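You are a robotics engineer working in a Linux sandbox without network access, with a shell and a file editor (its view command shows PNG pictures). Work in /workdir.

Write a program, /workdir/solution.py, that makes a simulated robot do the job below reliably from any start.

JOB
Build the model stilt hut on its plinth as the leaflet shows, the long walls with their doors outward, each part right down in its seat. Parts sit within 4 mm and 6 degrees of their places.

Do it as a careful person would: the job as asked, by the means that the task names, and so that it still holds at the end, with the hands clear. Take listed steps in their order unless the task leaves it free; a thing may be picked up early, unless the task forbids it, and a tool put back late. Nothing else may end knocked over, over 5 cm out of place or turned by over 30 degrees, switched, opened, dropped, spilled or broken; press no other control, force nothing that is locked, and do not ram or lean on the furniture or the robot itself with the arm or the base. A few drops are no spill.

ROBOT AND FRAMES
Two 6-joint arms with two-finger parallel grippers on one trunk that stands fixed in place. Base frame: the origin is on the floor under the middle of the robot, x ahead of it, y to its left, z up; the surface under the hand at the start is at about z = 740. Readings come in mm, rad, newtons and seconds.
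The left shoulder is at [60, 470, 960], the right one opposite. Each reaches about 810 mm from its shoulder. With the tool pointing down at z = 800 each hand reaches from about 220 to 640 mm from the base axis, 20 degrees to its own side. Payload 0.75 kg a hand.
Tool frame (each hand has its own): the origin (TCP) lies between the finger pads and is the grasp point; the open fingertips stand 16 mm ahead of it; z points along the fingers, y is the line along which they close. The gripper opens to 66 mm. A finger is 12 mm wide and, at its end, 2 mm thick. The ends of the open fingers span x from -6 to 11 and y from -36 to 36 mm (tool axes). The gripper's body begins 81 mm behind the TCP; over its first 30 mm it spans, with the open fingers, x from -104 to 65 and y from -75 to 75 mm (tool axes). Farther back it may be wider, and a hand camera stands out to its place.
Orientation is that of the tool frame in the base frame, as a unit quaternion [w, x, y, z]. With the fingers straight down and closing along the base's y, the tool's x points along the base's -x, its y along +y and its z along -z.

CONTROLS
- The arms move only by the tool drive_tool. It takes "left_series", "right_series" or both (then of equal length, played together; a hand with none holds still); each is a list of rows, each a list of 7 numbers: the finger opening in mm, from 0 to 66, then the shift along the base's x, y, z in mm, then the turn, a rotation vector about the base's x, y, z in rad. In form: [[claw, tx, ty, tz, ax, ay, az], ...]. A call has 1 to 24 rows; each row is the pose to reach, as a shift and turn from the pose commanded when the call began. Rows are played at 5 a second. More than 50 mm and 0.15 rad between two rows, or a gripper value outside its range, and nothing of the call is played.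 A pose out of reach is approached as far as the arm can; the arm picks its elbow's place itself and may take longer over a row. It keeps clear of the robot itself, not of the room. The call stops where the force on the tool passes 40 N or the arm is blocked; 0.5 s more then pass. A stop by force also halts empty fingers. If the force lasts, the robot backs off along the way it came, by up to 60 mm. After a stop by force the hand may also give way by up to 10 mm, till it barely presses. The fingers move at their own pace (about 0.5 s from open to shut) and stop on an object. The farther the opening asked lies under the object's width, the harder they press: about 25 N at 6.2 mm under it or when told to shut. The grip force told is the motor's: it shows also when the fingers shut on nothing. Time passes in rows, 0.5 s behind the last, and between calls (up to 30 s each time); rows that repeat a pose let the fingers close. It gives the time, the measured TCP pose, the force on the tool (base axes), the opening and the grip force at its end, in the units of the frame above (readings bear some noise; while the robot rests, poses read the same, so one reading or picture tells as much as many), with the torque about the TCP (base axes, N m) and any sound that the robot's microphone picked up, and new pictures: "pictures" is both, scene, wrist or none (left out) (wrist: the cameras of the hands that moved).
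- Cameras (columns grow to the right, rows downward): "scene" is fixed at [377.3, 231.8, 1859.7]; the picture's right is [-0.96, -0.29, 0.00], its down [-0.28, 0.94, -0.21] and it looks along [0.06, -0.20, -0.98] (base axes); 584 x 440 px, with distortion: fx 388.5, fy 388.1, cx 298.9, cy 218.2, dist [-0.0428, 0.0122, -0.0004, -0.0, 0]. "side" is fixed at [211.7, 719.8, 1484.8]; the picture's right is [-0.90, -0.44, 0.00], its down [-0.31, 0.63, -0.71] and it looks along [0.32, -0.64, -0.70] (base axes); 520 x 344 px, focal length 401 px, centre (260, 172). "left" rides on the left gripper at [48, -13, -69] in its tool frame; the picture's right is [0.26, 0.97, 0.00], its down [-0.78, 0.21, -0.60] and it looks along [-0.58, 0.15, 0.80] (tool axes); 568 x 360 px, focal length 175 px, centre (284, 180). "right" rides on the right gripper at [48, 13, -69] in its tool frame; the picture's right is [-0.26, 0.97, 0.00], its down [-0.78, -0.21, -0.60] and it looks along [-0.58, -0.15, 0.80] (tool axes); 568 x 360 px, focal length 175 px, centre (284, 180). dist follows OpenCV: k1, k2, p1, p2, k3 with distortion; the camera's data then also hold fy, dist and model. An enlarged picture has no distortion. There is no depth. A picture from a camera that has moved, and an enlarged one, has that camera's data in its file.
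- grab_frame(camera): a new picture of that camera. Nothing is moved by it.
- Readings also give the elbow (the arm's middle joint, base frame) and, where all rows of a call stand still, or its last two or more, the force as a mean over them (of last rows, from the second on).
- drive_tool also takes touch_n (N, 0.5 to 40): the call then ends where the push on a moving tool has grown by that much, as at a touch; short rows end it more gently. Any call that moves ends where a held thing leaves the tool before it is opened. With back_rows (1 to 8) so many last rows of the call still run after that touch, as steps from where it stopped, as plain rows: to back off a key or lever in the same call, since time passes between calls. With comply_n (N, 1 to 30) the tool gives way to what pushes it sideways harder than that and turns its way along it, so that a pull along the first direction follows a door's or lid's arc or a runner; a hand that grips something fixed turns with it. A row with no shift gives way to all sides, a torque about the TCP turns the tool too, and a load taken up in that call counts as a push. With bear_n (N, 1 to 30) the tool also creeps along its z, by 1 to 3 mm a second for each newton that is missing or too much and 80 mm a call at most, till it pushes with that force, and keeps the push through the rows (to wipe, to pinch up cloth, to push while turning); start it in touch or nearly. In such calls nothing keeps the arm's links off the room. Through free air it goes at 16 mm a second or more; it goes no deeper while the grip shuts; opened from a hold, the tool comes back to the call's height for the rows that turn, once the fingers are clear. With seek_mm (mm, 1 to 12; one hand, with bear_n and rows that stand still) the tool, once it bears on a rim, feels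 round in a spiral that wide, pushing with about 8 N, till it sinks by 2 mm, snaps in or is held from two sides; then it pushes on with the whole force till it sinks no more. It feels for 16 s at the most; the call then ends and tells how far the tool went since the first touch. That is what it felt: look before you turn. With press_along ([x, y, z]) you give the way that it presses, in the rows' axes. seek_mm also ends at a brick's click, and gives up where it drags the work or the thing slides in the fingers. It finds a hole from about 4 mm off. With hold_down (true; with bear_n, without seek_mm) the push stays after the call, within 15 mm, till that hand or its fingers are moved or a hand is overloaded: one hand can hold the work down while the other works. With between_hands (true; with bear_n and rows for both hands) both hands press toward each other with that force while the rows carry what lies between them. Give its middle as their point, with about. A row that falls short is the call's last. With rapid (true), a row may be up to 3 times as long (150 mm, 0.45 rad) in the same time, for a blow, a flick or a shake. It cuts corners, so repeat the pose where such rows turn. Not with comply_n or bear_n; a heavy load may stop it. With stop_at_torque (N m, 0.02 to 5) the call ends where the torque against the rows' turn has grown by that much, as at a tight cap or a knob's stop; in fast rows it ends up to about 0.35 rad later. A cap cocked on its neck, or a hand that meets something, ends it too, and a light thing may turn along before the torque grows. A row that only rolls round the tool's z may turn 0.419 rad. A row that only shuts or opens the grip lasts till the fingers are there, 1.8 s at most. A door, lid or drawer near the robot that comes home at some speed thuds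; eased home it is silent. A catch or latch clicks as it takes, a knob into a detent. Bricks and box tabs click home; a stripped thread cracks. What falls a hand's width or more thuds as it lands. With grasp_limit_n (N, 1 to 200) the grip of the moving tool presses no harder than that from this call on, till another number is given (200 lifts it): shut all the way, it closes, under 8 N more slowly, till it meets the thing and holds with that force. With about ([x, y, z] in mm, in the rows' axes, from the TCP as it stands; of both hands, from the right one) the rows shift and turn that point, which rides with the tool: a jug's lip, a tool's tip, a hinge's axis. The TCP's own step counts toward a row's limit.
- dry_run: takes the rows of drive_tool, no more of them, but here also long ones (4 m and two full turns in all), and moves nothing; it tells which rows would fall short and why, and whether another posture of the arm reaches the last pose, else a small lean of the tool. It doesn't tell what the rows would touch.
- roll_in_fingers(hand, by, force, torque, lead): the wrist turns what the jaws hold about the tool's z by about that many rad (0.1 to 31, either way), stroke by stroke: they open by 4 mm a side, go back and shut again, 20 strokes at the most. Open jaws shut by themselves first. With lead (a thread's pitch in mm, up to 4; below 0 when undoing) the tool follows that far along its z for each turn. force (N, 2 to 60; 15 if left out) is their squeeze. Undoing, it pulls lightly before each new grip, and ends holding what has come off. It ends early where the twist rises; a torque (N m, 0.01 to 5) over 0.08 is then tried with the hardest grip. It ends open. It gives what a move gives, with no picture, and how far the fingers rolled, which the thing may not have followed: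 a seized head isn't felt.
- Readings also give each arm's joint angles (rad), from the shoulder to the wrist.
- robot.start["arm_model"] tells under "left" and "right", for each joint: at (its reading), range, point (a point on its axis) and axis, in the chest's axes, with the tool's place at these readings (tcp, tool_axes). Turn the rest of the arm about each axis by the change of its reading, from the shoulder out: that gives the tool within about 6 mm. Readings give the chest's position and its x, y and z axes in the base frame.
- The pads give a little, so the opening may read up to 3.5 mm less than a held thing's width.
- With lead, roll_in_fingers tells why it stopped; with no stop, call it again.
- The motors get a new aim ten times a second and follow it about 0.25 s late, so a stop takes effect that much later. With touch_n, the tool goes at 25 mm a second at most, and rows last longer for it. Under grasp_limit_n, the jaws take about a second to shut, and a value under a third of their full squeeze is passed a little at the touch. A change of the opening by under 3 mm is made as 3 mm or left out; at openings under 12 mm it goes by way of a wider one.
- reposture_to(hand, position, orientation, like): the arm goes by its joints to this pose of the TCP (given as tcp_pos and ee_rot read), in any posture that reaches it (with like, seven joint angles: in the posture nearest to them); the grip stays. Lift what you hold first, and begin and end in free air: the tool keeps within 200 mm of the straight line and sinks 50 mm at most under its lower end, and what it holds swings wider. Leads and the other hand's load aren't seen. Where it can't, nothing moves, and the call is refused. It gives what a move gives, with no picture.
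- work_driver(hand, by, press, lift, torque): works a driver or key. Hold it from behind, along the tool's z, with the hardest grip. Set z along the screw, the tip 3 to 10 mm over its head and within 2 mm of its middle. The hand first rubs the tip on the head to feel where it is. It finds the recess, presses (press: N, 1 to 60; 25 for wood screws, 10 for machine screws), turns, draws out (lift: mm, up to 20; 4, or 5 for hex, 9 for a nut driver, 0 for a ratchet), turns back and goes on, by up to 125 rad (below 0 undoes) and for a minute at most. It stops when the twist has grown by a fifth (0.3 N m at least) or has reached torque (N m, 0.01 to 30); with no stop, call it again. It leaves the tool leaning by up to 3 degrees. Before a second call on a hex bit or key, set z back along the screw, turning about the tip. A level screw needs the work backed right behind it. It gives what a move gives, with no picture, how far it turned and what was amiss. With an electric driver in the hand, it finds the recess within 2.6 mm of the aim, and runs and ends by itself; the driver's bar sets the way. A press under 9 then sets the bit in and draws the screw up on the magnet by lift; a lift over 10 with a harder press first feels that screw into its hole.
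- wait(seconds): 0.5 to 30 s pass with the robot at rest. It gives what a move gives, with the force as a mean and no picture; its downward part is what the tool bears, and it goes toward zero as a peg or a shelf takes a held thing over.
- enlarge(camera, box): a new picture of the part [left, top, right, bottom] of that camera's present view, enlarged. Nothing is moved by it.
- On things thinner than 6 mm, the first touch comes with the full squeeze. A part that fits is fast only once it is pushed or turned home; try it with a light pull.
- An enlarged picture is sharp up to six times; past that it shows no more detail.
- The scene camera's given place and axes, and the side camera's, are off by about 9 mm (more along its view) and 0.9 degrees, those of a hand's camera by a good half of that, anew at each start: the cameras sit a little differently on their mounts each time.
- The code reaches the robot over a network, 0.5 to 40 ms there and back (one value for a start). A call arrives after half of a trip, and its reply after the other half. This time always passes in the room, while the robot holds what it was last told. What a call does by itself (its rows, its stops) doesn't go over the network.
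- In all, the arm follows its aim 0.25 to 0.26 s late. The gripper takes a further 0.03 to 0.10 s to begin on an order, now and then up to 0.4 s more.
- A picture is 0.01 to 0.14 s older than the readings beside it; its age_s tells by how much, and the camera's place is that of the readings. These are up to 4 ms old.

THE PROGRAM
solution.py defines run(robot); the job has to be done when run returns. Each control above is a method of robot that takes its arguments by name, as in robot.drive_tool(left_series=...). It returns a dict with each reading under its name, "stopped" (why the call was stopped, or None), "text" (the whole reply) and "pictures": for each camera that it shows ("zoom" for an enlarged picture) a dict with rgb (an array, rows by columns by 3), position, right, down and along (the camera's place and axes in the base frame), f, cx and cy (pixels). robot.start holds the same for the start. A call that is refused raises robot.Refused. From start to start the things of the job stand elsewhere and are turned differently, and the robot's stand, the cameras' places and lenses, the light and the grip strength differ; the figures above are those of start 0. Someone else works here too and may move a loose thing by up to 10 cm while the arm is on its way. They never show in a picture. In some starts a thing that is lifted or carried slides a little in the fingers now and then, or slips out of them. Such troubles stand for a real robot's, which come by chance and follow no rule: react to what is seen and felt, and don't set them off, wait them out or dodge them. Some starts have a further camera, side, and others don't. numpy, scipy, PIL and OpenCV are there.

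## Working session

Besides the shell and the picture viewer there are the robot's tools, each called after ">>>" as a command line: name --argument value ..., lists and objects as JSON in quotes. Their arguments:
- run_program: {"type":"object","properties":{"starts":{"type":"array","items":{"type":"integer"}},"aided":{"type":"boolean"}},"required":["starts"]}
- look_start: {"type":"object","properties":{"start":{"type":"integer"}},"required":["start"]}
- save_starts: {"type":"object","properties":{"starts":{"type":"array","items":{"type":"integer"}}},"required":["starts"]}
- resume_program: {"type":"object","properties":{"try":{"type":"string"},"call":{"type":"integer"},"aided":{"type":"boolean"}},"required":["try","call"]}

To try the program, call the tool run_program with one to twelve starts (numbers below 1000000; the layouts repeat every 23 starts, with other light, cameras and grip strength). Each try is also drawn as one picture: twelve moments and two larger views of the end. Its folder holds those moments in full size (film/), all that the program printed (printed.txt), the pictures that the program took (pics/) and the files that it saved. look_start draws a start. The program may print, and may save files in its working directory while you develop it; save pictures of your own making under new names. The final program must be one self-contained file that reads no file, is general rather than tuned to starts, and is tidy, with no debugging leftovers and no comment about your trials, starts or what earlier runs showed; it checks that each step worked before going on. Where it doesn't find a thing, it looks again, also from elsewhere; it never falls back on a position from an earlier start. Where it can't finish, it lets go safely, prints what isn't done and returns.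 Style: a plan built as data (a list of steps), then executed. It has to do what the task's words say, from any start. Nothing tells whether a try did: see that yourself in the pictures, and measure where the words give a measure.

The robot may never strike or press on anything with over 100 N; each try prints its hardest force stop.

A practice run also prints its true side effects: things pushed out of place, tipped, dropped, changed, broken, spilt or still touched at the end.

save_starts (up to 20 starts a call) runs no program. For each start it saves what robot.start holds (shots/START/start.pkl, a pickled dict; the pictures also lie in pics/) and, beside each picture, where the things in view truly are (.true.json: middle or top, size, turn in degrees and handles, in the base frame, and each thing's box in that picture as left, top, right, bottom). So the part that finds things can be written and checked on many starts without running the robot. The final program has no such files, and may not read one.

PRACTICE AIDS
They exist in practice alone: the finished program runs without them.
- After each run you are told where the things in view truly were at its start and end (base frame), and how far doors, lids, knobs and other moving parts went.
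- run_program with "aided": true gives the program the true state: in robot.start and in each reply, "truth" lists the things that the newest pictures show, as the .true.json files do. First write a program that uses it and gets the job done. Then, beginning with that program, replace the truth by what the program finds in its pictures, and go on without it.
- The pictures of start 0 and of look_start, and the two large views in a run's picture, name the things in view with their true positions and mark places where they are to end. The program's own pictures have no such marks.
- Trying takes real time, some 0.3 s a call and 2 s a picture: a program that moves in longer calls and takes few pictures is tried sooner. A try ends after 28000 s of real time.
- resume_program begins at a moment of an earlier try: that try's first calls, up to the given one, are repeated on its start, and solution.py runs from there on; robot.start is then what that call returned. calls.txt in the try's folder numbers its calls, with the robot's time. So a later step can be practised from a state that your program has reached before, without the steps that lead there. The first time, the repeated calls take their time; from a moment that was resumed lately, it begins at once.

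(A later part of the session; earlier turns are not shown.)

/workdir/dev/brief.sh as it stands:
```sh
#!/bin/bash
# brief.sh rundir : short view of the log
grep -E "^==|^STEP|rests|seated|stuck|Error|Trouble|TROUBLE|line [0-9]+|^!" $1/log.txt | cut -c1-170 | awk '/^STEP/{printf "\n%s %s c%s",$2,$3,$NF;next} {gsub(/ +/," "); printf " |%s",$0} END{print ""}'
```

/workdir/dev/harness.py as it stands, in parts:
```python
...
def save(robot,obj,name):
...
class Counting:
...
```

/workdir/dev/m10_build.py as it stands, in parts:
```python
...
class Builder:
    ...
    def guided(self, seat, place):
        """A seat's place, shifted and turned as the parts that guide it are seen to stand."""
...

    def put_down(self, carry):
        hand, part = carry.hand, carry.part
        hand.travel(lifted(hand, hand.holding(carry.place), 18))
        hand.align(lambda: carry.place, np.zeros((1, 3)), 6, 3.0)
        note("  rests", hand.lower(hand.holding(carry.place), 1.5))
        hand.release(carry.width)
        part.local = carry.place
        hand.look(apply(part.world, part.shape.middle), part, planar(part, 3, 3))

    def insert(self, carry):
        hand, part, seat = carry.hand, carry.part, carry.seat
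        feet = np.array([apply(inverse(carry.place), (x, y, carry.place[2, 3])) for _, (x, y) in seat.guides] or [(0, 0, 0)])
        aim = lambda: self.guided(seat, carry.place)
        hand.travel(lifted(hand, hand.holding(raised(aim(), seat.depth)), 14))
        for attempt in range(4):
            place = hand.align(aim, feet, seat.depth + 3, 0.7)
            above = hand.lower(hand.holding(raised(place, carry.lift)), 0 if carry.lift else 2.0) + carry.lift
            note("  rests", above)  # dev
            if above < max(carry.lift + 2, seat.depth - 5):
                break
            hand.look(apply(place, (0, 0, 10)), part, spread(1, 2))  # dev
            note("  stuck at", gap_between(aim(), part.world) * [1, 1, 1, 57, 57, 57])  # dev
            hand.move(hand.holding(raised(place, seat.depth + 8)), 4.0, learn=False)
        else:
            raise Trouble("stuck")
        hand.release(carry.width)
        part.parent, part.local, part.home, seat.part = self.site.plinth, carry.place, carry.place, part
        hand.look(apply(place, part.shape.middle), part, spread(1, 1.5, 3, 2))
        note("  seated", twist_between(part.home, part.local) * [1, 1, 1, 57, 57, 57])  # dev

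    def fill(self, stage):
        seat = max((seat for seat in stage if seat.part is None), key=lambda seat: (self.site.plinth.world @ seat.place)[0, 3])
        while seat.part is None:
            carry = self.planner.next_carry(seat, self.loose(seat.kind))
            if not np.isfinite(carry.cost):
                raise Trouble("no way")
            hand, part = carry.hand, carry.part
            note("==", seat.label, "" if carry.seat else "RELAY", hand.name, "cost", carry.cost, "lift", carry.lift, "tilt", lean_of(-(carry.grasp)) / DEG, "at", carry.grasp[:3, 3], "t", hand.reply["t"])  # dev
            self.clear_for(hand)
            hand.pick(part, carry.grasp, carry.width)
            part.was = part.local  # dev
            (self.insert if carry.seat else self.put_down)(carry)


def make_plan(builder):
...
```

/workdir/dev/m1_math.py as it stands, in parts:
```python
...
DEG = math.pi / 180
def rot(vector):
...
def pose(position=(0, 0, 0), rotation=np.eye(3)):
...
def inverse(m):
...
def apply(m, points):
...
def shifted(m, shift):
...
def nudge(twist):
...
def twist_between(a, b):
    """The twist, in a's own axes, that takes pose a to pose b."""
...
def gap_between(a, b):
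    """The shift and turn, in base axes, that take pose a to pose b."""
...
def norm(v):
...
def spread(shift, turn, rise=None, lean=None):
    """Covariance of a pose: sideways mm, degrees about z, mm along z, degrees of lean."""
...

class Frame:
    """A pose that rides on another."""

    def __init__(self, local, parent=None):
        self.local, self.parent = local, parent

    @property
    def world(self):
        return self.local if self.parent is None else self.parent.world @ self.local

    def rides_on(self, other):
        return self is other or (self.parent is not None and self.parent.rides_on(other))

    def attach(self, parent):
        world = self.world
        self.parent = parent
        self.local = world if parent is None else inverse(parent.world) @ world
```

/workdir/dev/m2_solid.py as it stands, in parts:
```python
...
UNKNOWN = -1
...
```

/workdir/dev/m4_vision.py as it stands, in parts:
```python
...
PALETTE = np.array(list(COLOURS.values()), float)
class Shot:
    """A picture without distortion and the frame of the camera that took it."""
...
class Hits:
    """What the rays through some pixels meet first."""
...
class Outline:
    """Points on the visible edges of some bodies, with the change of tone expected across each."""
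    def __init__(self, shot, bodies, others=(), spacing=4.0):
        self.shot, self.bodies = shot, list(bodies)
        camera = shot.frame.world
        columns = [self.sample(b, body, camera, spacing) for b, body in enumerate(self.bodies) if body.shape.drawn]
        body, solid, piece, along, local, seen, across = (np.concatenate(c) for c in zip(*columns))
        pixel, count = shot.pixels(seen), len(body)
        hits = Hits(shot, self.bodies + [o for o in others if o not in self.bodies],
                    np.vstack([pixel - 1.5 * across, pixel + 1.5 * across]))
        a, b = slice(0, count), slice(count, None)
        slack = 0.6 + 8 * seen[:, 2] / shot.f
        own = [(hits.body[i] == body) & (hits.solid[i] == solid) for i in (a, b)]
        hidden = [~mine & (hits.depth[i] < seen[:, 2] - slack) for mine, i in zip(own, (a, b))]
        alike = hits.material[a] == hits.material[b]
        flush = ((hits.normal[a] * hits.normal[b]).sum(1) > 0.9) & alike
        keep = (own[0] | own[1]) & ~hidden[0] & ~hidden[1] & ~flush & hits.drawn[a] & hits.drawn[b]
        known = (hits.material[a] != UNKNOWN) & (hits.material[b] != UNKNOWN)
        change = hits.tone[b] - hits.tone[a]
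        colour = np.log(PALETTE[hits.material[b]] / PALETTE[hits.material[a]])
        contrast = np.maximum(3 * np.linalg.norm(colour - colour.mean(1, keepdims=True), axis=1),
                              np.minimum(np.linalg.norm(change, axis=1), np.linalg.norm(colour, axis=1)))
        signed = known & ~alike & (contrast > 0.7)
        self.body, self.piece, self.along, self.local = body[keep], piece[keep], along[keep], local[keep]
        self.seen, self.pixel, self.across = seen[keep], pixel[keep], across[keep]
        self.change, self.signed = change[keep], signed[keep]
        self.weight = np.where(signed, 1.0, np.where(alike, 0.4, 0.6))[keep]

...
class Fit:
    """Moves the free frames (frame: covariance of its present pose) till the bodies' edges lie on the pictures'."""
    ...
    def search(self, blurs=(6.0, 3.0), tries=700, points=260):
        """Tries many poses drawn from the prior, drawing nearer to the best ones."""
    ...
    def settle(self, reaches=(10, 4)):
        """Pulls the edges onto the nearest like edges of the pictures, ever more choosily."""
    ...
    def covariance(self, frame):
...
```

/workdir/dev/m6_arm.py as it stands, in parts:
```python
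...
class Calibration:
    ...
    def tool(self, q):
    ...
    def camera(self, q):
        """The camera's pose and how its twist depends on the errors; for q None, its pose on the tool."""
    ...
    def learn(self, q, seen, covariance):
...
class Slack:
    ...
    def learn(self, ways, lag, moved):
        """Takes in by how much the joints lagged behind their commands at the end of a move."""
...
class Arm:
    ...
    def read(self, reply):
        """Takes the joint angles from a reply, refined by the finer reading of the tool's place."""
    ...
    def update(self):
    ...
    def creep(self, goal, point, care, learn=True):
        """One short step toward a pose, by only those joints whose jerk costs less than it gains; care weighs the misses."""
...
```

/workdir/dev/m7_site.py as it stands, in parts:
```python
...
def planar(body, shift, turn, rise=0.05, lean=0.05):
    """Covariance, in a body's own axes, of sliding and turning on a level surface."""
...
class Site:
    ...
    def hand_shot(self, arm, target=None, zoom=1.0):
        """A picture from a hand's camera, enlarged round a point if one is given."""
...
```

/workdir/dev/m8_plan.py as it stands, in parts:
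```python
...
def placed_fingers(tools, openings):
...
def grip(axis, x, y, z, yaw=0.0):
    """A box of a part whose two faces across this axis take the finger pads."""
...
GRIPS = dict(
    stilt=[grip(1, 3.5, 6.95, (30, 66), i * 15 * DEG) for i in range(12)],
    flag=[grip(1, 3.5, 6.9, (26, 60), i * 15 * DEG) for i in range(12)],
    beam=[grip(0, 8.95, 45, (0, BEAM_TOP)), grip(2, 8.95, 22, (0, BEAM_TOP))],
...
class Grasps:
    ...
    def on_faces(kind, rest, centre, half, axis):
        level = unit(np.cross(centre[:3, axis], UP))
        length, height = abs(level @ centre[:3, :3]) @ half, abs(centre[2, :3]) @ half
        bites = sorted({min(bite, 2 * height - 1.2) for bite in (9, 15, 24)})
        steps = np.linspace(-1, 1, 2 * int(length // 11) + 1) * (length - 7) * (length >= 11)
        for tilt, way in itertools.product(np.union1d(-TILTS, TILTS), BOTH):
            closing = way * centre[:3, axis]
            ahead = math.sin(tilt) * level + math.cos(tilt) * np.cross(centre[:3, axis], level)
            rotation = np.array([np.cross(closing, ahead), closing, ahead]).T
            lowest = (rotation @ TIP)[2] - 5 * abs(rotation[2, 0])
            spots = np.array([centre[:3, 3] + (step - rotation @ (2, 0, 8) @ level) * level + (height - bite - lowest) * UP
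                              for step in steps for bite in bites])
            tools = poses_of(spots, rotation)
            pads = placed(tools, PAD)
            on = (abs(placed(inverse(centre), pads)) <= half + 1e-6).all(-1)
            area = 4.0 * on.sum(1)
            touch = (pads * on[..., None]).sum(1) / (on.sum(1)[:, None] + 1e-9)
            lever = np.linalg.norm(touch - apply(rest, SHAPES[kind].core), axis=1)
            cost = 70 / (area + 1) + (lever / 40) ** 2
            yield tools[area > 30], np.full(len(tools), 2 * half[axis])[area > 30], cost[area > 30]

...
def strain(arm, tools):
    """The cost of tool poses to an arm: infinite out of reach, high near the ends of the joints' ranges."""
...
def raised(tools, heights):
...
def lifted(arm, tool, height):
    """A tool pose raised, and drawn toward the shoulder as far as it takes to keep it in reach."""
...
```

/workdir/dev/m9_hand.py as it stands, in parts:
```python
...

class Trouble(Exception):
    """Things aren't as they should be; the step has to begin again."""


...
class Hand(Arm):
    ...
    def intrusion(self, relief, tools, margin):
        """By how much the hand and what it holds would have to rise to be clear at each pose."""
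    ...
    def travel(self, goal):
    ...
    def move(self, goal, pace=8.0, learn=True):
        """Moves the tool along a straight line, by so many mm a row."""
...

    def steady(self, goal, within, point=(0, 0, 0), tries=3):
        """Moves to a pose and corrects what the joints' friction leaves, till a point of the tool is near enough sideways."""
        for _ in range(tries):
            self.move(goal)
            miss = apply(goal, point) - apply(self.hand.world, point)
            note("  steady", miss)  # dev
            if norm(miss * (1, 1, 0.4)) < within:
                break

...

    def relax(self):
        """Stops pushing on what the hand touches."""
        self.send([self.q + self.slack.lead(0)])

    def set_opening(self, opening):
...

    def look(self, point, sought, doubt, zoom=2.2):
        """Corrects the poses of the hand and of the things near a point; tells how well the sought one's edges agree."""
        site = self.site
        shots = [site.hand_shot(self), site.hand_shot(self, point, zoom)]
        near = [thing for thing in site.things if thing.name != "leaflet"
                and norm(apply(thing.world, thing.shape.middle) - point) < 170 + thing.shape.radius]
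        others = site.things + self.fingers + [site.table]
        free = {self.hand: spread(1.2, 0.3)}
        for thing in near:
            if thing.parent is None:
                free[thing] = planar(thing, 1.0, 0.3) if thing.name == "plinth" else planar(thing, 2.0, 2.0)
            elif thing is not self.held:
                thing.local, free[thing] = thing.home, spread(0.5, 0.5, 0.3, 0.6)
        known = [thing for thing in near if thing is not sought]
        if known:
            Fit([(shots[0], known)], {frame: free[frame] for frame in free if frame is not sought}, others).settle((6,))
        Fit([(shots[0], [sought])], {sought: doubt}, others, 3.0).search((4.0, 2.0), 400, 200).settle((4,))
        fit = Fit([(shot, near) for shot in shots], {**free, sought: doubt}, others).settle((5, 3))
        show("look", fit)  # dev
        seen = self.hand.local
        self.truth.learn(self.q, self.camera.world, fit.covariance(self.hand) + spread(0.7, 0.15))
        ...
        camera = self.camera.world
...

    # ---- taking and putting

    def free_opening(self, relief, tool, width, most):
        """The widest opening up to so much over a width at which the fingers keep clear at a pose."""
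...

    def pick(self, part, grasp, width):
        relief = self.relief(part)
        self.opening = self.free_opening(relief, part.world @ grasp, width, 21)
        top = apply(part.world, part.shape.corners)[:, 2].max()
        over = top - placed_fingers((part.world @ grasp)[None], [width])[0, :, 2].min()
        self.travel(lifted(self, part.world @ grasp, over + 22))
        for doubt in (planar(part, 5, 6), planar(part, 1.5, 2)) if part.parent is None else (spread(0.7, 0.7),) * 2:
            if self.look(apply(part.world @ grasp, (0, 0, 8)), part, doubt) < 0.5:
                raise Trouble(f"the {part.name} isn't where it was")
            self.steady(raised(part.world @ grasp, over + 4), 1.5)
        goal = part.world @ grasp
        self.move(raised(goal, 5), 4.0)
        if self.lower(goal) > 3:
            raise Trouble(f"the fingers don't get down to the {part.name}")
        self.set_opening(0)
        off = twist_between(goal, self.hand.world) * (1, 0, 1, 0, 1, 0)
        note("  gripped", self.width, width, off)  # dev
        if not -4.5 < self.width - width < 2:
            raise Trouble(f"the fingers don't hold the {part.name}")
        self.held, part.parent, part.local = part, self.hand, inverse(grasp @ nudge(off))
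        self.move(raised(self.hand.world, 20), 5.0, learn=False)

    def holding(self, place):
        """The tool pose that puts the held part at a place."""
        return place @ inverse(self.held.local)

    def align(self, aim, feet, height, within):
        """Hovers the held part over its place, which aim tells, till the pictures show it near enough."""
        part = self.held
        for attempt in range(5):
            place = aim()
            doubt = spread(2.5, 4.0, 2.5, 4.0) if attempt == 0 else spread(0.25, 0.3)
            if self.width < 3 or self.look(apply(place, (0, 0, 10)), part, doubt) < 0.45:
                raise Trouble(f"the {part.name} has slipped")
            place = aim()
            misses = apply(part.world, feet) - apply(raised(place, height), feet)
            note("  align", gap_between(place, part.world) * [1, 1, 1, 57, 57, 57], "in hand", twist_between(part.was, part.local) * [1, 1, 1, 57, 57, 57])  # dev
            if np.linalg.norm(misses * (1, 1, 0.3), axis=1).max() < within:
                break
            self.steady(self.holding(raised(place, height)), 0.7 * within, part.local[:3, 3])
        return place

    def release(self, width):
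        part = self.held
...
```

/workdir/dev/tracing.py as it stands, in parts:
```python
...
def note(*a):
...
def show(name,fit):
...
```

View /workdir/v/a.png

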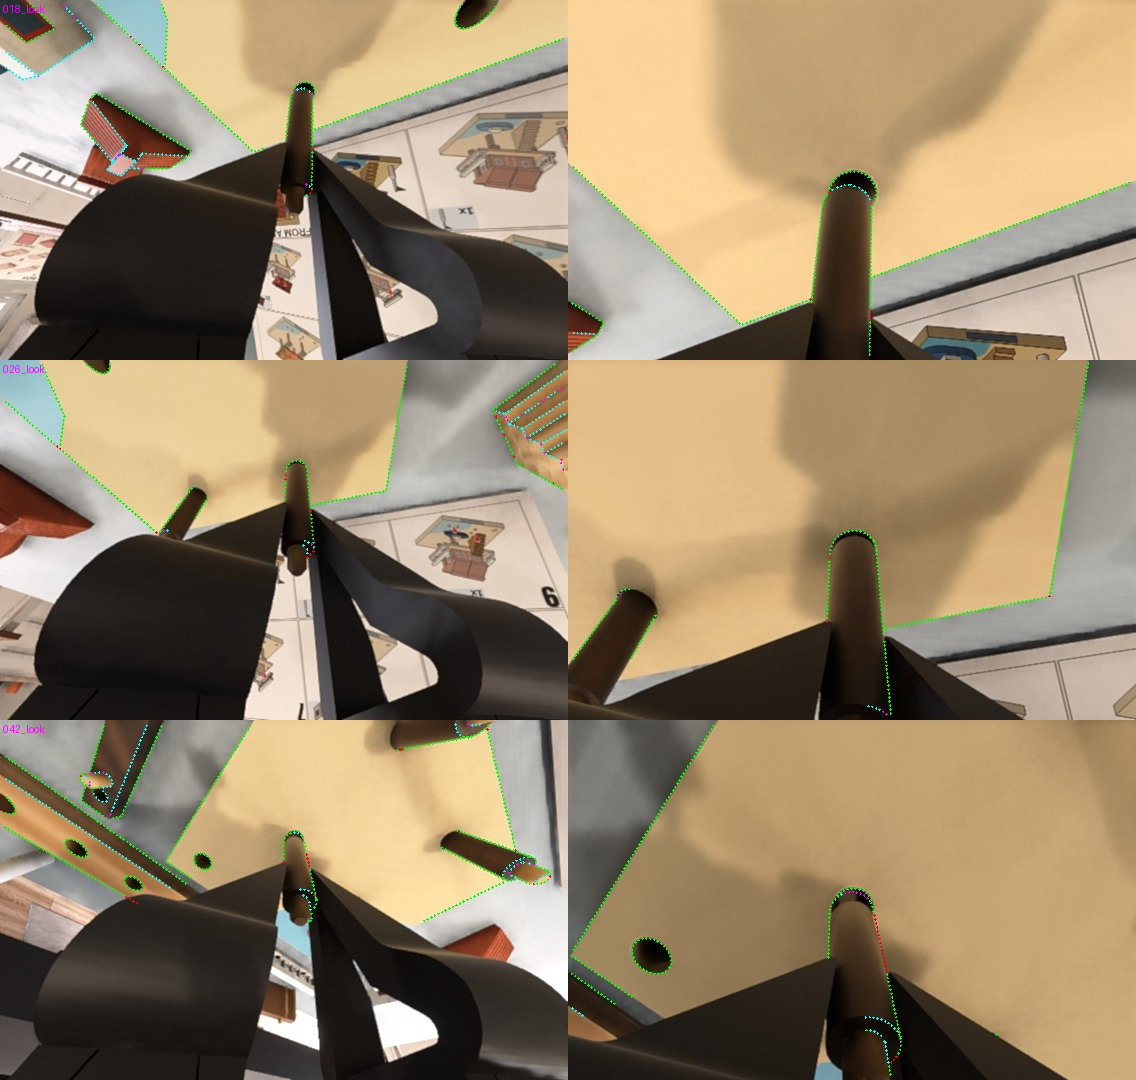

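```bash
cd /workdir; python3 - <<'EOF'
p='dev/m1_math.py'; s=open(p).read()
s=s.replace('''class Frame:''','''def carried(covariance, m):
    """The covariance of a pose, given in the axes of a frame that lies at m in it."""
    adjoint = np.kron(np.eye(2), m[:3, :3])
    adjoint[:3, 3:] = np.cross(m[:3, 3], m[:3, :3].T).T
    return adjoint @ covariance @ adjoint.T


class Frame:''')
open(p,'w').write(s)

p='dev/m8_plan.py'; s=open(p).read()
s=s.replace("stilt=[grip(1, 3.5, 6.95, (30, 66), i * 15 * DEG)","stilt=[grip(1, 3.5, 6.95, (22, 66), i * 15 * DEG)")
s=s.replace("flag=[grip(1, 3.5, 6.9, (26, 60), i * 15 * DEG)","flag=[grip(1, 3.5, 6.9, (22, 60), i * 15 * DEG)")
s=s.replace("for bite in (9, 15, 24)})","for bite in (9, 15, 24, 38)})")
open(p,'w').write(s)

p='dev/m4_vision.py'; s=open(p).read()
s=s.replace('''        signed = known & ~alike & (contrast > 0.7)
''','''        signed = known & ~alike & (contrast > 0.7)
        keep &= ~(known & (np.maximum(PALETTE[hits.material[a], 0], PALETTE[hits.material[b], 0]) < 80) & (hits.body[a] != hits.body[b]))
''')
open(p,'w').write(s)

p='dev/m9_hand.py'; s=open(p).read()
a=s.index('    def steady(self'); b=s.index('    def relax(self')
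s=s[:a]+'''    def care(self, points):
        """How much each shift and turn of the tool matters when these points of it have to meet their places."""
        return 1 / np.array([0.4, 0.4, 1.2, 0.7 * DEG, 0.7 * DEG, min(0.8 * DEG, 0.8 / (norm(points[0] - points[-1]) + 1))])

    def miss(self, goal, points):
        return np.linalg.norm((apply(goal, points) - apply(self.hand.world, points))[:, :2], axis=1).max()

    def hover(self, goal, points, within, tries=4):
        """Creeps down to a pose till some points of the tool lie near enough to their places sideways."""
        while tries:
            above = self.hand.world[2, 3] - goal[2, 3]
            if self.miss(goal, points) < within and -1.5 < above < 1.5:
                return
            tries -= above < 5
            if self.creep(raised(goal, 0.45 * above * (above > 5)), points.mean(0), self.care(points)):
                raise Trouble("the hand was stopped")
            if above > 5 and self.hand.world[2, 3] - goal[2, 3] > 0.85 * above:
                tries -= 1
            note("  hover", self.miss(goal, points), self.hand.world[2, 3] - goal[2, 3])  # dev

    def lower(self, goal, points, past=0.0, push=6.5):
        """Goes down in short steps to a pose or so far past it; tells how far above it the hand has come to rest."""
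        above = aim = self.hand.world[2, 3] - goal[2, 3]
        while above > 0.7 - past and above - aim < push and aim > -past - 3.5:
            aim = max(min(aim, above) - 3.0, min(-past, aim - 1.5))
            stopped = self.creep(raised(goal, aim), points.mean(0), self.care(points) * (1, 1, 2, 1, 1, 1), learn=False)
            above = self.hand.world[2, 3] - goal[2, 3]
            note("  lower", aim, apply(self.hand.world, points.mean(0)) - apply(goal, points.mean(0)), gap_between(goal, self.hand.world)[3:] / DEG, np.array(self.reply[self.name + "_contact_force"]), stopped)  # dev
            if stopped:
                break
        return above

'''+s[b:]
a=s.index('    def look(self'); b=s.index('    # ---- taking and putting')
s=s[:a]+'''    def look(self, point, sought, *doubts):
        """Corrects the poses of the hand and the things near a point, of the sought one within the first doubt that will do.

        Tells how well the sought one's edges agree."""
        site = self.site
        shots = [site.hand_shot(self), site.hand_shot(self, point, 2.2)]
        near = [thing for thing in site.things if thing.name != "leaflet"
                and norm(apply(thing.world, thing.shape.middle) - point) < 170 + thing.shape.radius]
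        others = site.things + self.fingers + [site.table]
        free = {self.hand: spread(1.2, 0.3)}
        for thing in near:
            if thing is sought:
                continue
            if thing.parent is None:
                free[thing] = planar(thing, 1.0, 0.3) if thing.name == "plinth" else planar(thing, 2.0, 2.0)
            elif thing is not self.held:
                thing.local, free[thing] = thing.home, spread(0.5, 0.5, 0.3, 0.6)
        known = [thing for thing in near if thing is not sought]
        if known:
            Fit([(shots[0], known)], free, others).settle((6,))
        given, best = sought.local, (-1.0,)
        for doubt in doubts:
            sought.local = given
            alone = Fit([(shot, [sought]) for shot in shots], {sought: doubt}, others, 3.0)
            support = alone.search((4.0, 2.0), 400, 200).settle((5, 3)).support(sought)[0]
            note("  alone", support, twist_between(given, sought.local) * [1, 1, 1, 57, 57, 57])  # dev
            if support > best[0] + 0.06:
                best = support, sought.local, doubt
        sought.local = given
        fit = Fit([(shot, near) for shot in shots], {**free, sought: best[2]}, others)
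        sought.local = best[1]
        fit.settle((4, 3))
        show("look", fit)  # dev
        seen, sought.doubt = self.hand.local, fit.covariance(sought)
        self.truth.learn(self.q, self.camera.world, fit.covariance(self.hand) + spread(0.7, 0.15))
        self.bias = inverse(self.truth.tool(self.q)) @ seen
        self.update()
        note("  look", sought.name, np.array(fit.support(sought)), "all", np.array(fit.support(*near)), "bias", twist_between(np.eye(4), self.bias) * [1, 1, 1, 57, 57, 57], "sd", np.sqrt(np.diag(fit.covariance(sought))) * [1, 1, 1, 57, 57, 57])  # dev
        return fit.support(sought)[0]

    def plain_view(self, tool):
        """A pose near this one in which the held part stands out well against what lies behind it."""
        part, site = self.held, self.site
        tools = np.array([lifted(self, shifted(tool, (x, y, 0)), z) for z in (0, 25) for x in (0, -24, 24) for y in (0, -24, 24)])
        fair = np.isfinite(strain(self, tools)) & (self.intrusion(self.relief(), tools, 7) < 0)
        shot = Shot(site.lenses[self.name], self.camera)
        outline = Outline(shot, [part], self.fingers)
        pixels = np.vstack([outline.pixel + step * outline.across for step in (-7, -3, 3, 7)])
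        best = np.inf, tools[0]
        for option in tools[fair]:
            shot.frame = Frame(option @ self.camera.local)
            behind = Hits(shot, [thing for thing in site.things if thing is not part], pixels).material
            alike = (behind != UNKNOWN) & (abs(PALETTE[behind] - PALETTE[part.shape.solids[0].material]).max(1) < 40)
            best = min(best, (alike.mean() + 0.0005 * norm(option[:3, 3] - tool[:3, 3]), option), key=lambda item: item[0])
        return best[1]

'''+s[b:]
a=s.index('    def pick(self'); b=s.index('    def release(self')
s=s[:a]+'''    def pick(self, part, grasp, width):
        relief = self.relief(part)
        self.opening = self.free_opening(relief, part.world @ grasp, width, 21)
        top = apply(part.world, part.shape.corners)[:, 2].max()
        over = top - placed_fingers((part.world @ grasp)[None], [width])[0, :, 2].min()
        self.travel(lifted(self, part.world @ grasp, over + 22))
        for doubt, height in ((planar(part, 5, 6), over + 6), (planar(part, 1.5, 2), min(over, 7))):
            if self.look(apply(part.world @ grasp, PAD_MIDDLE), part, doubt if part.parent is None else spread(0.7, 0.7)) < 0.5:
                raise Trouble(f"the {part.name} isn't where it was")
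            self.hover(raised(part.world @ grasp, height), PAD_MIDDLE[None], 1.5)
        goal = part.world @ grasp
        if self.lower(goal, PAD_MIDDLE[None]) > 3:
            raise Trouble(f"the fingers don't get down to the {part.name}")
        self.set_opening(0)
        off = twist_between(goal, self.hand.world) * (1, 0, 1, 0, 1, 0)
        note("  gripped", self.width, width, off)  # dev
        if not -4.5 < self.width - width < 2:
            raise Trouble(f"the fingers don't hold the {part.name}")
        self.held, part.parent, part.local = part, self.hand, inverse(grasp @ nudge(off))
        part.doubt = self.play(0.7, 1.5, 0.3, 0.6)
        self.move(raised(self.hand.world, 20), 5.0, learn=False)

    def play(self, shift, turn, across=0.1, askew=0.2):
        """The covariance of the held part's pose if it slides and turns so much between the pads."""
        sizes = [shift, across, shift, askew * DEG, turn * DEG, askew * DEG]
        return carried(np.diag(np.square(sizes)), inverse(self.held.local) @ pose(PAD_MIDDLE))

    def holding(self, place):
        """The tool pose that puts the held part at a place."""
        return place @ inverse(self.held.local)

    def check_hold(self, *doubts):
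        """Finds how the part sits in the fingers now, within its known doubt or these further ones."""
        part = self.held
        point = apply(part.world, part.shape.middle * (1, 1, 0.3))
        if self.width < 3 or self.look(point, part, *(part.doubt + doubt for doubt in doubts)) < 0.45:
            raise Trouble(f"the {part.name} has slipped")
        note("  in hand", twist_between(part.was, part.local) * [1, 1, 1, 57, 57, 57])  # dev

    def align(self, aim, feet, depth, within):
        """Brings the held part just over the mouth of its place, which aim tells, as the pictures show it."""
        self.travel(self.plain_view(lifted(self, self.holding(raised(aim(), depth)), 16)))
        self.check_hold(self.play(0.1, 0.2), self.play(4, 10))
        self.move(lifted(self, self.holding(raised(aim(), depth)), 12), 5.0)
        self.hover(self.holding(raised(aim(), depth + 6)), apply(self.held.local, feet), 2 * within, 2)
        self.check_hold(self.play(0.05, 0.1, 0.03, 0.05))
        self.hover(self.holding(raised(aim(), depth + 2.2)), apply(self.held.local, feet), within)
        return aim()

'''+s[b:]
s=s.replace('''class Trouble(''','''PAD_MIDDLE = np.array([1.5, 0, 7])


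class Trouble(''')
open(p,'w').write(s)

p='dev/m10_build.py'; s=open(p).read()
a=s.index('    def put_down(self'); b=s.index('    def fill(self')
s=s[:a]+'''    def put_down(self, carry):
        hand, part = carry.hand, carry.part
        feet = np.zeros((1, 3))
        hand.align(lambda: carry.place, feet, 0, 2.5)
        above = hand.lower(hand.holding(carry.place), apply(part.local, feet), 1.5)
        note("  rests", above)  # dev
        hand.release(carry.width)
        part.local = carry.place
        hand.look(apply(part.world, part.shape.middle), part, planar(part, 3, 3))

    def insert(self, carry):
        hand, part, seat = carry.hand, carry.part, carry.seat
        feet = np.array([apply(inverse(carry.place), (x, y, carry.place[2, 3])) for _, (x, y) in seat.guides] or [(0, 0, 0)])
        aim = lambda: self.guided(seat, carry.place)
        for attempt in range(6):
            place = hand.align(aim, feet, seat.depth, 0.8)
            above = hand.lower(hand.holding(raised(place, carry.lift)), apply(part.local, feet), 0 if carry.lift else 1.5) + carry.lift
            note("  rests", above)  # dev
            if above < carry.lift + 2:
                break
            hand.look(apply(place, (0, 0, 10)), part, part.doubt + hand.play(1, 3))  # dev
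            note("  stuck at", gap_between(aim(), part.world) * [1, 1, 1, 57, 57, 57])  # dev
            hand.move(hand.holding(raised(place, seat.depth + 10)), 4.0, learn=False)
            part.doubt = part.doubt + hand.play(1, 3)
        else:
            raise Trouble("stuck")
        hand.release(carry.width)
        part.parent, part.local, part.home, seat.part = self.site.plinth, carry.place, carry.place, part
        support = hand.look(apply(place, part.shape.middle), part, spread(0.7, 0.7, 1, 1), spread(1, 1.5, 6, 4))
        note("  seated", support, twist_between(part.home, part.local) * [1, 1, 1, 57, 57, 57])  # dev

'''+s[b:]
open(p,'w').write(s)
EOF
cat > dev/runner.py <<'EOF'
import sys; sys.path.insert(0,'/workdir/dev')
from m10_build import *
import harness, traceback
def run(robot):
    robot=harness.Counting(robot)
    b=Builder(robot); plan=make_plan(b)
    for i,(name,action,args) in enumerate(plan):
        harness.save(robot,(b,robot.n),'ck%02d.pkl'%i); note('STEP',i,name,'call',robot.n)
        try: action(*args)
        except Exception: note(traceback.format_exc()); break
EOF
cp dev/runner.py solution.py; python3 -c "
import sys; sys.path.insert(0,'dev')
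from m10_build import *
m=pose((3,4,5),rot([.3,.2,.5])); x=np.array([.1,.2,.3,.001,.002,-.003]); C=np.outer(x,x)
y=twist_between(np.eye(4),m@nudge(x)@inverse(m)); print(np.sqrt(np.diag(carried(C,m)))*100,y*100)"
```

```text
[ 5.26 14.98 34.74  0.08  0.29  0.23] [ 5.27 14.98 34.74 -0.08  0.29 -0.23]
```

>>> run_program --starts '[7,16]'

```text
start 7: the program ran to its end; ended at 655 s after 663 calls; force stops 0; side effects: none; picture: runs/029_start7/film.png
truly, at the start (base frame, mm): hut plinth middle [492.0, 90.0, 755.0], turned -88.0 degrees; dark stilt middle [339.0, 299.0, 782.0], turned -91.0 degrees; dark stilt middle [338.0, 253.0, 782.0], turned -91.0 degrees; dark stilt middle [337.0, 207.0, 782.0], turned -91.0 degrees; dark stilt middle [336.0, 161.0, 782.0], turned -91.0 degrees; dark beam middle [435.0, 254.0, 754.0], turned -90.0 degrees; deck board middle [613.0, 409.0, 747.0], turned -161.0 degrees; long wall middle [322.0, -176.0, 768.0], turned 96.0 degrees; white end wall middle [452.0, -69.0, 764.0], turned -107.0 degrees; roof half middle [540.0, -147.0, 762.0], turned -83.0 degrees; white railing middle [346.0, -4.0, 756.0], turned 0.0 degrees; dark beam middle [454.0, 306.0, 754.0], turned -103.0 degrees; deck board middle [369.0, 484.0, 747.0], turned 88.0 degrees; long wall middle [277.0, -24.0, 768.0], turned -81.0 degrees; white end wall middle [427.0, -120.0, 764.0], turned -103.0 degrees; roof half middle [559.0, -257.0, 762.0], turned -162.0 degrees
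truly, at the end (base frame, mm): hut plinth middle [492.0, 90.0, 755.0], turned -88.0 degrees; dark stilt middle [476.0, 137.0, 784.0], turned 33.0 degrees; dark stilt middle [478.0, 53.0, 784.0], turned 148.0 degrees; dark stilt middle [560.0, 139.0, 784.0], turned -150.0 degrees; dark stilt middle [562.0, 55.0, 784.0], turned -178.0 degrees; dark beam middle [521.0, 54.0, 826.0], turned 92.0 degrees; deck board middle [491.0, 95.0, 833.0], turned 92.0 degrees; long wall middle [546.0, 96.0, 862.0], turned 91.0 degrees; white end wall middle [521.0, 53.0, 858.0], turned -87.0 degrees; roof half middle [540.0, -147.0, 762.0], turned -83.0 degrees; white railing middle [346.0, 35.0, 756.0], turned 0.0 degrees; dark beam middle [518.0, 138.0, 826.0], turned 92.0 degrees; deck board middle [548.0, 97.0, 833.0], turned 92.0 degrees; long wall middle [493.0, 94.0, 862.0], turned -89.0 degrees; white end wall middle [519.0, 137.0, 858.0], turned -88.0 degrees; roof half middle [559.0, -257.0, 762.0], turned -162.0 degrees

start 16: the program ran to its end; ended at 702 s after 676 calls; force stops 0; side effects: none; picture: runs/029_start16/film.png
truly, at the start (base frame, mm): hut plinth middle [419.0, 25.0, 755.0], turned -167.0 degrees; dark stilt middle [315.0, 321.0, 782.0], turned -90.0 degrees; dark stilt middle [315.0, 275.0, 782.0], turned -90.0 degrees; dark stilt middle [315.0, 229.0, 782.0], turned -90.0 degrees; dark stilt middle [315.0, 183.0, 782.0], turned -90.0 degrees; dark beam middle [418.0, 223.0, 754.0], turned 90.0 degrees; deck board middle [461.0, 328.0, 747.0], turned -11.0 degrees; long wall middle [292.0, -187.0, 768.0], turned -82.0 degrees; white end wall middle [422.0, -146.0, 764.0], turned -78.0 degrees; roof half middle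 [551.0, -188.0, 762.0], turned 127.0 degrees; white railing middle [475.0, -428.0, 756.0], turned -179.0 degrees; dark beam middle [665.0, 325.0, 754.0], turned -166.0 degrees; deck board middle [481.0, 461.0, 747.0], turned -34.0 degrees; long wall middle [370.0, -178.0, 768.0], turned 95.0 degrees; white end wall middle [384.0, -302.0, 764.0], turned -124.0 degrees; roof half middle [557.0, -308.0, 762.0], turned 69.0 degrees
truly, at the end (base frame, mm): hut plinth middle [419.0, 26.0, 755.0], turned -167.0 degrees; dark stilt middle [379.0, 32.0, 784.0], turned 117.0 degrees; dark stilt middle [398.0, -50.0, 784.0], turned 149.0 degrees; dark stilt middle [461.0, 51.0, 784.0], turned 163.0 degrees; dark stilt middle [479.0, -32.0, 784.0], turned 180.0 degrees; dark beam middle [469.0, 9.0, 826.0], turned -168.0 degrees; deck board middle [421.0, 21.0, 848.0], turned -174.0 degrees; long wall middle [420.0, 90.0, 777.0], turned 179.0 degrees; white end wall middle [385.0, 7.0, 854.0], turned 102.0 degrees; roof half middle [551.0, -188.0, 762.0], turned 127.0 degrees; white railing middle [350.0, -18.0, 860.0], turned -165.0 degrees; dark beam middle [389.0, -9.0, 826.0], turned -167.0 degrees; deck board middle [436.0, -33.0, 843.0], turned 5.0 degrees; long wall middle [412.0, -128.0, 749.0], turned 25.0 degrees; white end wall middle [562.0, -10.0, 765.0], turned -174.0 degrees; roof half middle [544.0, -302.0, 762.0], turned 67.0 degrees
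```

```bash
cd /workdir; bash dev/brief.sh runs/029_start7; bash dev/brief.sh runs/029_start16
```

```text
0 survey c0
1 calibrate c11
2 calibrate c28
3 stilt c46 |== back right stilt left cost 1.58 lift 0.0 tilt 23.0 at [-0.91 0.91 45.6 ] t 54.8 | rests 14.58 | stuck at [ 2.13 -1.1 14.75 -0.5 -1.02 0.47] | rests -1.06 | seated 0.91 [ 0.48 0.08 -0.62 0.29 0.33 -0.01]
4 stilt c107 |== back left stilt left cost 1.15 lift 0.0 tilt 23.0 at [-0.91 0.91 45.6 ] t 143.7 | rests 17.42 | stuck at [ 1.74 -2.41 17.13 -1.62 -1.67 -0.36] | rests -0.79 | seated 0.93 [ 0.41 0.05 -0.4 0.32 0.31 0.01]
5 stilt c164 |== front right stilt left cost 1.07 lift 0.0 tilt 12.0 at [ 0.28 -0.08 45.18] t 190.7 | rests 16.29 | stuck at [ 0.24 -0.34 15.53 0.94 0.95 0.41] | rests -0.71 | seated 0.93 [ 0.23 0.01 -0.16 -0.11 0.3 -0. ]
6 stilt c226 |== front left stilt left cost 0.86 lift 0.0 tilt 12.0 at [-1.81 -3.13 44.2 ] t 242.5 | rests -0.36 | seated 0.92 [-0.17 0.11 0.01 -0.1 -0.49 -0. ]
7 beam c271 |== right beam left cost 1.27 lift 0.0 tilt 23.0 at [ 0. -4.97 16.96] t 282.6 | rests -0.11 | seated 0.94 [ 0.17 0.7 0.04 -0.14 0.07 0.22]
8 beam c313 |== left beam left cost 0.78 lift 0.0 tilt 12.0 at [ 0. -3.62 17.4 ] t 324.9 | rests 0.02 | seated 0.91 [-0.14 0.17 -0.14 0.11 -0.83 0.59]
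9 deck c357 |== back deck board left cost 1.87 lift 0.0 tilt 23.0 at [15.57 0. 16.96] t 367.9 | rests -0.61 | seated 0.86 [ 0.03 -0.55 0.04 0.16 -0.01 0.18]
10 deck c399 |== front deck board left cost 3.08 lift 7.61 tilt 12.0 at [ 0.29 0. 18.38] t 412.3 | rests 7.45 | seated 0.85 [ 0.13 0.11 0.14 -0.03 -0.24 -0.21]
11 wall c436 |== back long wall left cost 2.28 lift 0.0 tilt 40.0 at [14.61 0. 51.78] t 448.1 | rests 0.1 | seated 0.85 [-0.35 -0.4 0.03 0.5 0.42 0.11]
12 wall c473 |== front long wall left cost 0.7 lift 0.0 tilt 12.0 at [ 0.29 0. 42.98] t 481.1 | rests 0.92 | seated 0.71 [ 0.37 -0.39 0.6 -1.03 -0.23 0.14]
13 end c512 |== right end wall left cost 2.76 lift 0.0 tilt 32.0 at [ 0. 2.54 57.46] t 514.8 | rests 1.17 | seated 0.95 [-0.54 -0.09 0.4 -0.31 -0.4 1.16]
14 end c560 |== left end wall RELAY right cost 4.39 lift 0.0 tilt 0.0 at [ 0. 2. 27.] t 92.8 | rests -0.18 |== left end wall left cost 0.93 lift 0.0 tilt 12.0 at [ 0. -0.29 51.18] t 561.2 | rests 0.02 | seated 0.93 [-0.76 -0.29 0.78 -0.02 -0.16 0.4 ]
15 railing c647 |== right railing left cost 3.42 lift 0.0 tilt 32.0 at [ 0. 43.94 40.27] t 637.0 | File "solution.py", line 9, in run | File "/workdir/dev/m10_build.py", line 180, in fill | File "/workdir/dev/m10_build.py", line 153, in insert | File "/workdir/dev/m9_hand.py", line 227, in align | File "/workdir/dev/m9_hand.py", line 65, in travel | raise Trouble("the hand was stopped on its way") |m9_hand.Trouble: the hand was stopped on its way

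0 survey c0
1 calibrate c12
2 calibrate c29
3 stilt c47 |== back left stilt left cost 1.63 lift 0.0 tilt 32.0 at [-1.27 2.2 45.46] t 55.0 | rests -1.04 | seated 0.93 [ 0.53 0.03 -0.2 0.42 0.16 -0.02]
4 stilt c91 |== front left stilt left cost 1.01 lift 0.0 tilt 12.0 at [ 0.25 -0.15 45.18] t 131.1 | rests -0.09 | seated 0.9 [ 0.3 0.2 -0.3 0.28 0.11 -0. ]
5 stilt c136 |== back right stilt left cost 1.24 lift 0.0 tilt 23.0 at [-1.11 0.64 45.6 ] t 172.3 | rests -0.51 | seated 0.93 [ 0.41 0.33 -0.5 0.05 0.24 0.02]
6 stilt c177 |== front right stilt left cost 0.88 lift 0.0 tilt 12.0 at [-1.81 -3.13 44.2 ] t 210.6 | rests 0.04 | seated 0.91 [0.15 0.06 0.13 0.25 0.43 0. ]
7 beam c221 |== left beam left cost 1.22 lift 0.0 tilt 12.0 at [ 0. -13.12 17.4 ] t 250.1 | rests 0.45 | seated 0.93 [-0.34 0.11 0.2 0.24 -0.36 0.26]
8 beam c262 |== right beam left cost 2.38 lift 0.0 tilt 23.0 at [ 0. 23.97 16.96] t 290.2 | rests 0.16 | seated 0.96 [ 0.18 -0.29 -0.08 -0.19 0.45 0.22]
9 deck c300 |== back deck board left cost 2.95 lift 0.0 tilt 40.0 at [17.27 0. 15.16] t 325.2 | rests 0.47 | seated 0.95 [ 0.31 0.35 0.07 -0.56 0.39 -0.33]
10 deck c340 |== front deck board left cost 2.97 lift 7.86 tilt 12.0 at [-3.62 0. 17.4 ] t 371.7 | rests 7.35 | seated 0.94 [-0.13 -0.21 0.09 -0.09 0.03 -0.75]
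11 wall c378 |== back long wall right cost 0.55 lift 0.0 tilt 12.0 at [ 0.29 0. 28.98] t 91.4 | rests 1.01 | seated 0.65 [ 0.37 -0.25 0.29 -0.12 -0.01 0. ]
12 wall c417 |== front long wall right cost 1.01 lift 0.0 tilt 23.0 at [ 4.97 0. 27.56] t 447.6 | rests 0.94 | seated 0.83 [ 0.12 -0.74 0.38 -0.13 0.25 -0.42]
13 end c458 |== left end wall right cost 2.34 lift 0.0 tilt 32.0 at [ 0. 2.54 57.46] t 493.4 | rests 1.01 | seated 0.95 [-1. -0.19 0.64 0.02 1.1 0.32]
14 end c505 |== right end wall right cost 0.89 lift 0.0 tilt 12.0 at [ 0. -0.29 51.18] t 540.9 | rests 0.52 | seated 0.93 [-0.13 0.08 0.34 -0.03 -0.21 0.34]
15 railing c557 |== left railing right cost 3.88 lift 0.0 tilt 40.0 at [ 0. -44.67 39.26] t 586.9 | rests 3.14 | stuck at [ 0.12 1.6 1.62 -0.85 -1.71 -1.87] | rests -2.21 | seated 0.28 [-1.53 0. 1.37 -1.28 -1.83 -1.58]
16 railing c619 |== right railing right cost 1.52 lift 0.0 tilt 0.0 at [ 0. 2. 41.3] t 642.5 | rests -2.64 | seated 0.75 [-2.31 -0.22 -0.13 0.81 -1.59 2.29]
17 roof c657 |== left roof half right cost 1.21 lift 0.0 tilt 32.0 at [ 0. 5.94 16.17] t 681.7 | File "solution.py", line 9, in run | File "/workdir/dev/m10_build.py", line 180, in fill | File "/workdir/dev/m10_build.py", line 153, in insert | File "/workdir/dev/m9_hand.py", line 227, in align | File "/workdir/dev/m9_hand.py", line 65, in travel | raise Trouble("the hand was stopped on its way") |m9_hand.Trouble: the hand was stopped on its way
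```

```bash
cd /workdir; sed -n '/^STEP 15/,$p' runs/029_start7/log.txt | cut -c1-200 | head -24; tail -3 runs/029_start7/calls.txt | cut -c1-400; echo; sed -n '/^STEP 15/,/^STEP 16/p' runs/029_start16/log.txt | cut -c1-200 | grep -v hover; tail -2 runs/029_start16/calls.txt | cut -c1-400
```

```text
STEP 15 railing call 647
== right railing  left cost 3.42 lift 0.0 tilt 32.0 at [ 0.   43.94 40.27] t 637.0
  alone 0.95 [-0.65 -0.38 -0.   -0.    0.01  0.14]
  #90 look t641
  look railing [  0.95 132.2 ] all [  0.91 507.68] bias [0.85 0.4  0.26 0.03 0.2  0.04] sd [0.8  0.82 0.05 0.05 0.05 0.27]
  hover 0.51 11.09
  hover 0.55 4.74
  hover 1.28 -0.92
  alone 0.82 [-0.2   0.34 -0.   -0.    0.01  0.05]
  #91 look t643
  look railing [  0.81 144.12] all [  0.88 498.32] bias [ 0.79  0.07  0.19 -0.13  0.33 -0.07] sd [0.71 0.71 0.05 0.05 0.05 0.27]
  hover 1.66 2.51
  hover 0.91 -0.17
  lower 3.33 [0.2  0.96 2.01] [-0.05 -0.21 -0.02] [-1.7  0.8  4.1] None
  lower -0.0 [-0.33  1.24 -2.02] [0.06 0.02 0.01] [-4.6  4.6  4.9] None
  gripped 11.0 11.7 [-2.09 -0.    1.02  0.   -0.   -0.  ]
Traceback (most recent call last):
  File "solution.py", line 9, in run
    try: action(*args)
         ~~~~~~^^^^^^^
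  File "/workdir/dev/m10_build.py", line 180, in fill
    (self.insert if carry.seat else self.put_down)(carry)
    ~~~~~~~~~~~~~~~~~~~~~~~~~~~~~~~~~~~~~~~~~~~~~~^^^^^^^
  File "/workdir/dev/m10_build.py", line 153, in insert
661 651.8 s drive_tool
662 653.1 s drive_tool
663 655.4 s drive_tool

STEP 15 railing call 557
== left railing  right cost 3.88 lift 0.0 tilt 40.0 at [  0.   -44.67  39.26] t 586.9
  alone 0.89 [-0.01 -2.1   0.    0.   -0.01  0.26]
  #76 look t585
  look railing [  0.89 124.72] all [  0.83 337.48] bias [ 0.83  0.13 -0.05  0.11  0.05  0.2 ] sd [0.94 0.98 0.05 0.05 0.05 0.32]
  alone 0.9 [ 0.11 -0.18  0.    0.   -0.01  0.03]
  #77 look t587
  look railing [  0.9  147.32] all [  0.81 354.16] bias [ 0.94  0.2  -0.22  0.2  -0.03  0.27] sd [0.81 0.83 0.05 0.05 0.05 0.29]
  lower 3.65 [0.27 0.26 3.28] [ 0.51 -0.13  0.12] [ 0.4 -0.5  4.3] None
  lower 0.33 [ 0.07  0.02 -0.14] [ 0.53 -0.11  0.12] [-1.5 -1.5  3.8] None
  gripped 10.7 11.7 [-0.15  0.    0.55 -0.   -0.01  0.  ]
  alone 0.92 [-0.19 -2.75 -3.19 -4.38  0.11  0.2 ]
  alone 0.93 [-0.13 -4.51 -3.43 -5.99 -0.08  0.44]
  #78 look t610
  look railing [  0.91 311.84] all [   0.55 1320.16] bias [ 0.75  0.07 -0.87 -0.39  0.08 -0.04] sd [0.09 0.86 0.6  0.83 0.27 0.15]
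  in hand [-0.2  -2.32 -2.91 -3.85  0.21  0.12]
  alone 0.89 [ 0.05 -0.46 -0.45 -0.76 -0.11  0.01]
  #79 look t617
  look railing [  0.9 294.6] all [   0.58 1336.4 ] bias [ 1.97 -0.35 -0.86 -0.42 -0.42 -0.04] sd [0.07 0.74 0.46 0.62 0.2  0.12]
  in hand [-0.16 -2.75 -3.27 -4.49  0.12  0.12]
  lower 8.04 [-0.29  0.23  9.6 ] [-1.05 -0.75 -0.61] [17.3  9.8 -2.1] None
  lower 5.04 [0.42 0.37 6.86] [-0.85 -1.03 -0.67] [16.9 10.5 -1.9] None
  lower 2.04 [0.73 0.52 4.9 ] [-0.61 -1.   -0.87] [18.4 11.4 -0.5] None
  lower -0.96 [1.35 1.01 4.3 ] [-0.25 -0.94 -1.13] [17.6  9.1 -1.2] None
  lower -2.46 [1.42 1.19 3.37] [-0.13 -1.04 -1.11] [17.2  9.  -0.4] None
  lower -3.96 [1.44 1.2  2.93] [-0.06 -1.07 -1.14] [15.7  8.3 -0.8] None
  rests 3.14
  alone 0.9 [ 0.17 -0.44  0.04 -0.87 -0.14 -0.01]
  #80 look t630
  look railing [  0.9  306.12] all [   0.57 1265.88] bias [ 1.79 -1.19  0.76 -0.7  -0.52 -0.18] sd [0.08 0.94 0.5  0.66 0.2  0.12]
  stuck at [ 0.12  1.6   1.62 -0.85 -1.71 -1.87]
  alone 0.83 [ 0.02 -0.11  0.12  0.06 -0.04 -0.07]
  alone 0.84 [ 0.02 -0.25  0.18  0.1  -0.04 -0.07]
  #81 look t640
  look railing [  0.83 278.32] all [   0.59 1216.52] bias [ 1.2  -0.16 -0.41 -0.32 -0.32 -0.12] sd [0.09 1.   0.53 0.71 0.23 0.14]
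  in hand [ 0.02 -3.27 -3.1  -5.25 -0.05  0.05]
  alone 0.79 [ 0.12  0.    0.03 -0.11 -0.16 -0.  ]
  #82 look t644
  look railing [  0.79 284.08] all [   0.56 1275.44] bias [ 1.82 -0.53 -0.31 -0.43 -0.64 -0.15] sd [0.08 0.88 0.45 0.61 0.19 0.12]
  in hand [ 0.13 -3.3  -3.06 -5.31 -0.19  0.04]
  lower 6.52 [1.7  0.64 9.35] [ 0.77 -0.56 -0.78] [19.3 11.7 -1.6] None
  lower 3.52 [2.09 0.97 9.15] [ 1.12 -0.85 -0.66] [17.   9.4 -1.6] None
  lower 0.52 [3.18 1.12 7.3 ] [ 1.66 -1.05 -1.13] [19.8 10.3  0. ] None
  lower -1.5 [4.02 0.62 5.1 ] [ 2.23 -1.04 -1.37] [17.3 10.2  1.8] None
  lower -3.0 [ 4.2  -1.32  1.5 ] [ 0.66 -0.76 -2.28] [-1.6 -0.7 -1.1] None
  lower -4.5 [ 4.69 -0.17  1.2 ] [ 2.1  -1.24 -1.78] [13.9  7.2  2. ] None
  lower -6.0 [ 5.23 -1.7  -1.54] [ 1.03 -0.86 -2.57] [ 6.1  2.2 -0.1] None
  rests -2.21
  alone 0.28 [-1.84 -0.01  1.82 -1.47 -2.17 -1.81]
  alone 0.28 [-1.71 -1.3   5.84 -8.26 -0.26 -0.12]
  #83 look t669
  look railing [  0.28 351.88] all [   0.33 1449.12] bias [ 1.9  -0.21  0.32 -0.33 -0.5  -0.22] sd [0.31 0.51 0.78 0.66 0.55 0.27]
  seated 0.28 [-1.53  0.    1.37 -1.28 -1.83 -1.58]
STEP 16 railing call 619
675 699.1 s drive_tool
676 701.7 s drive_tool
```

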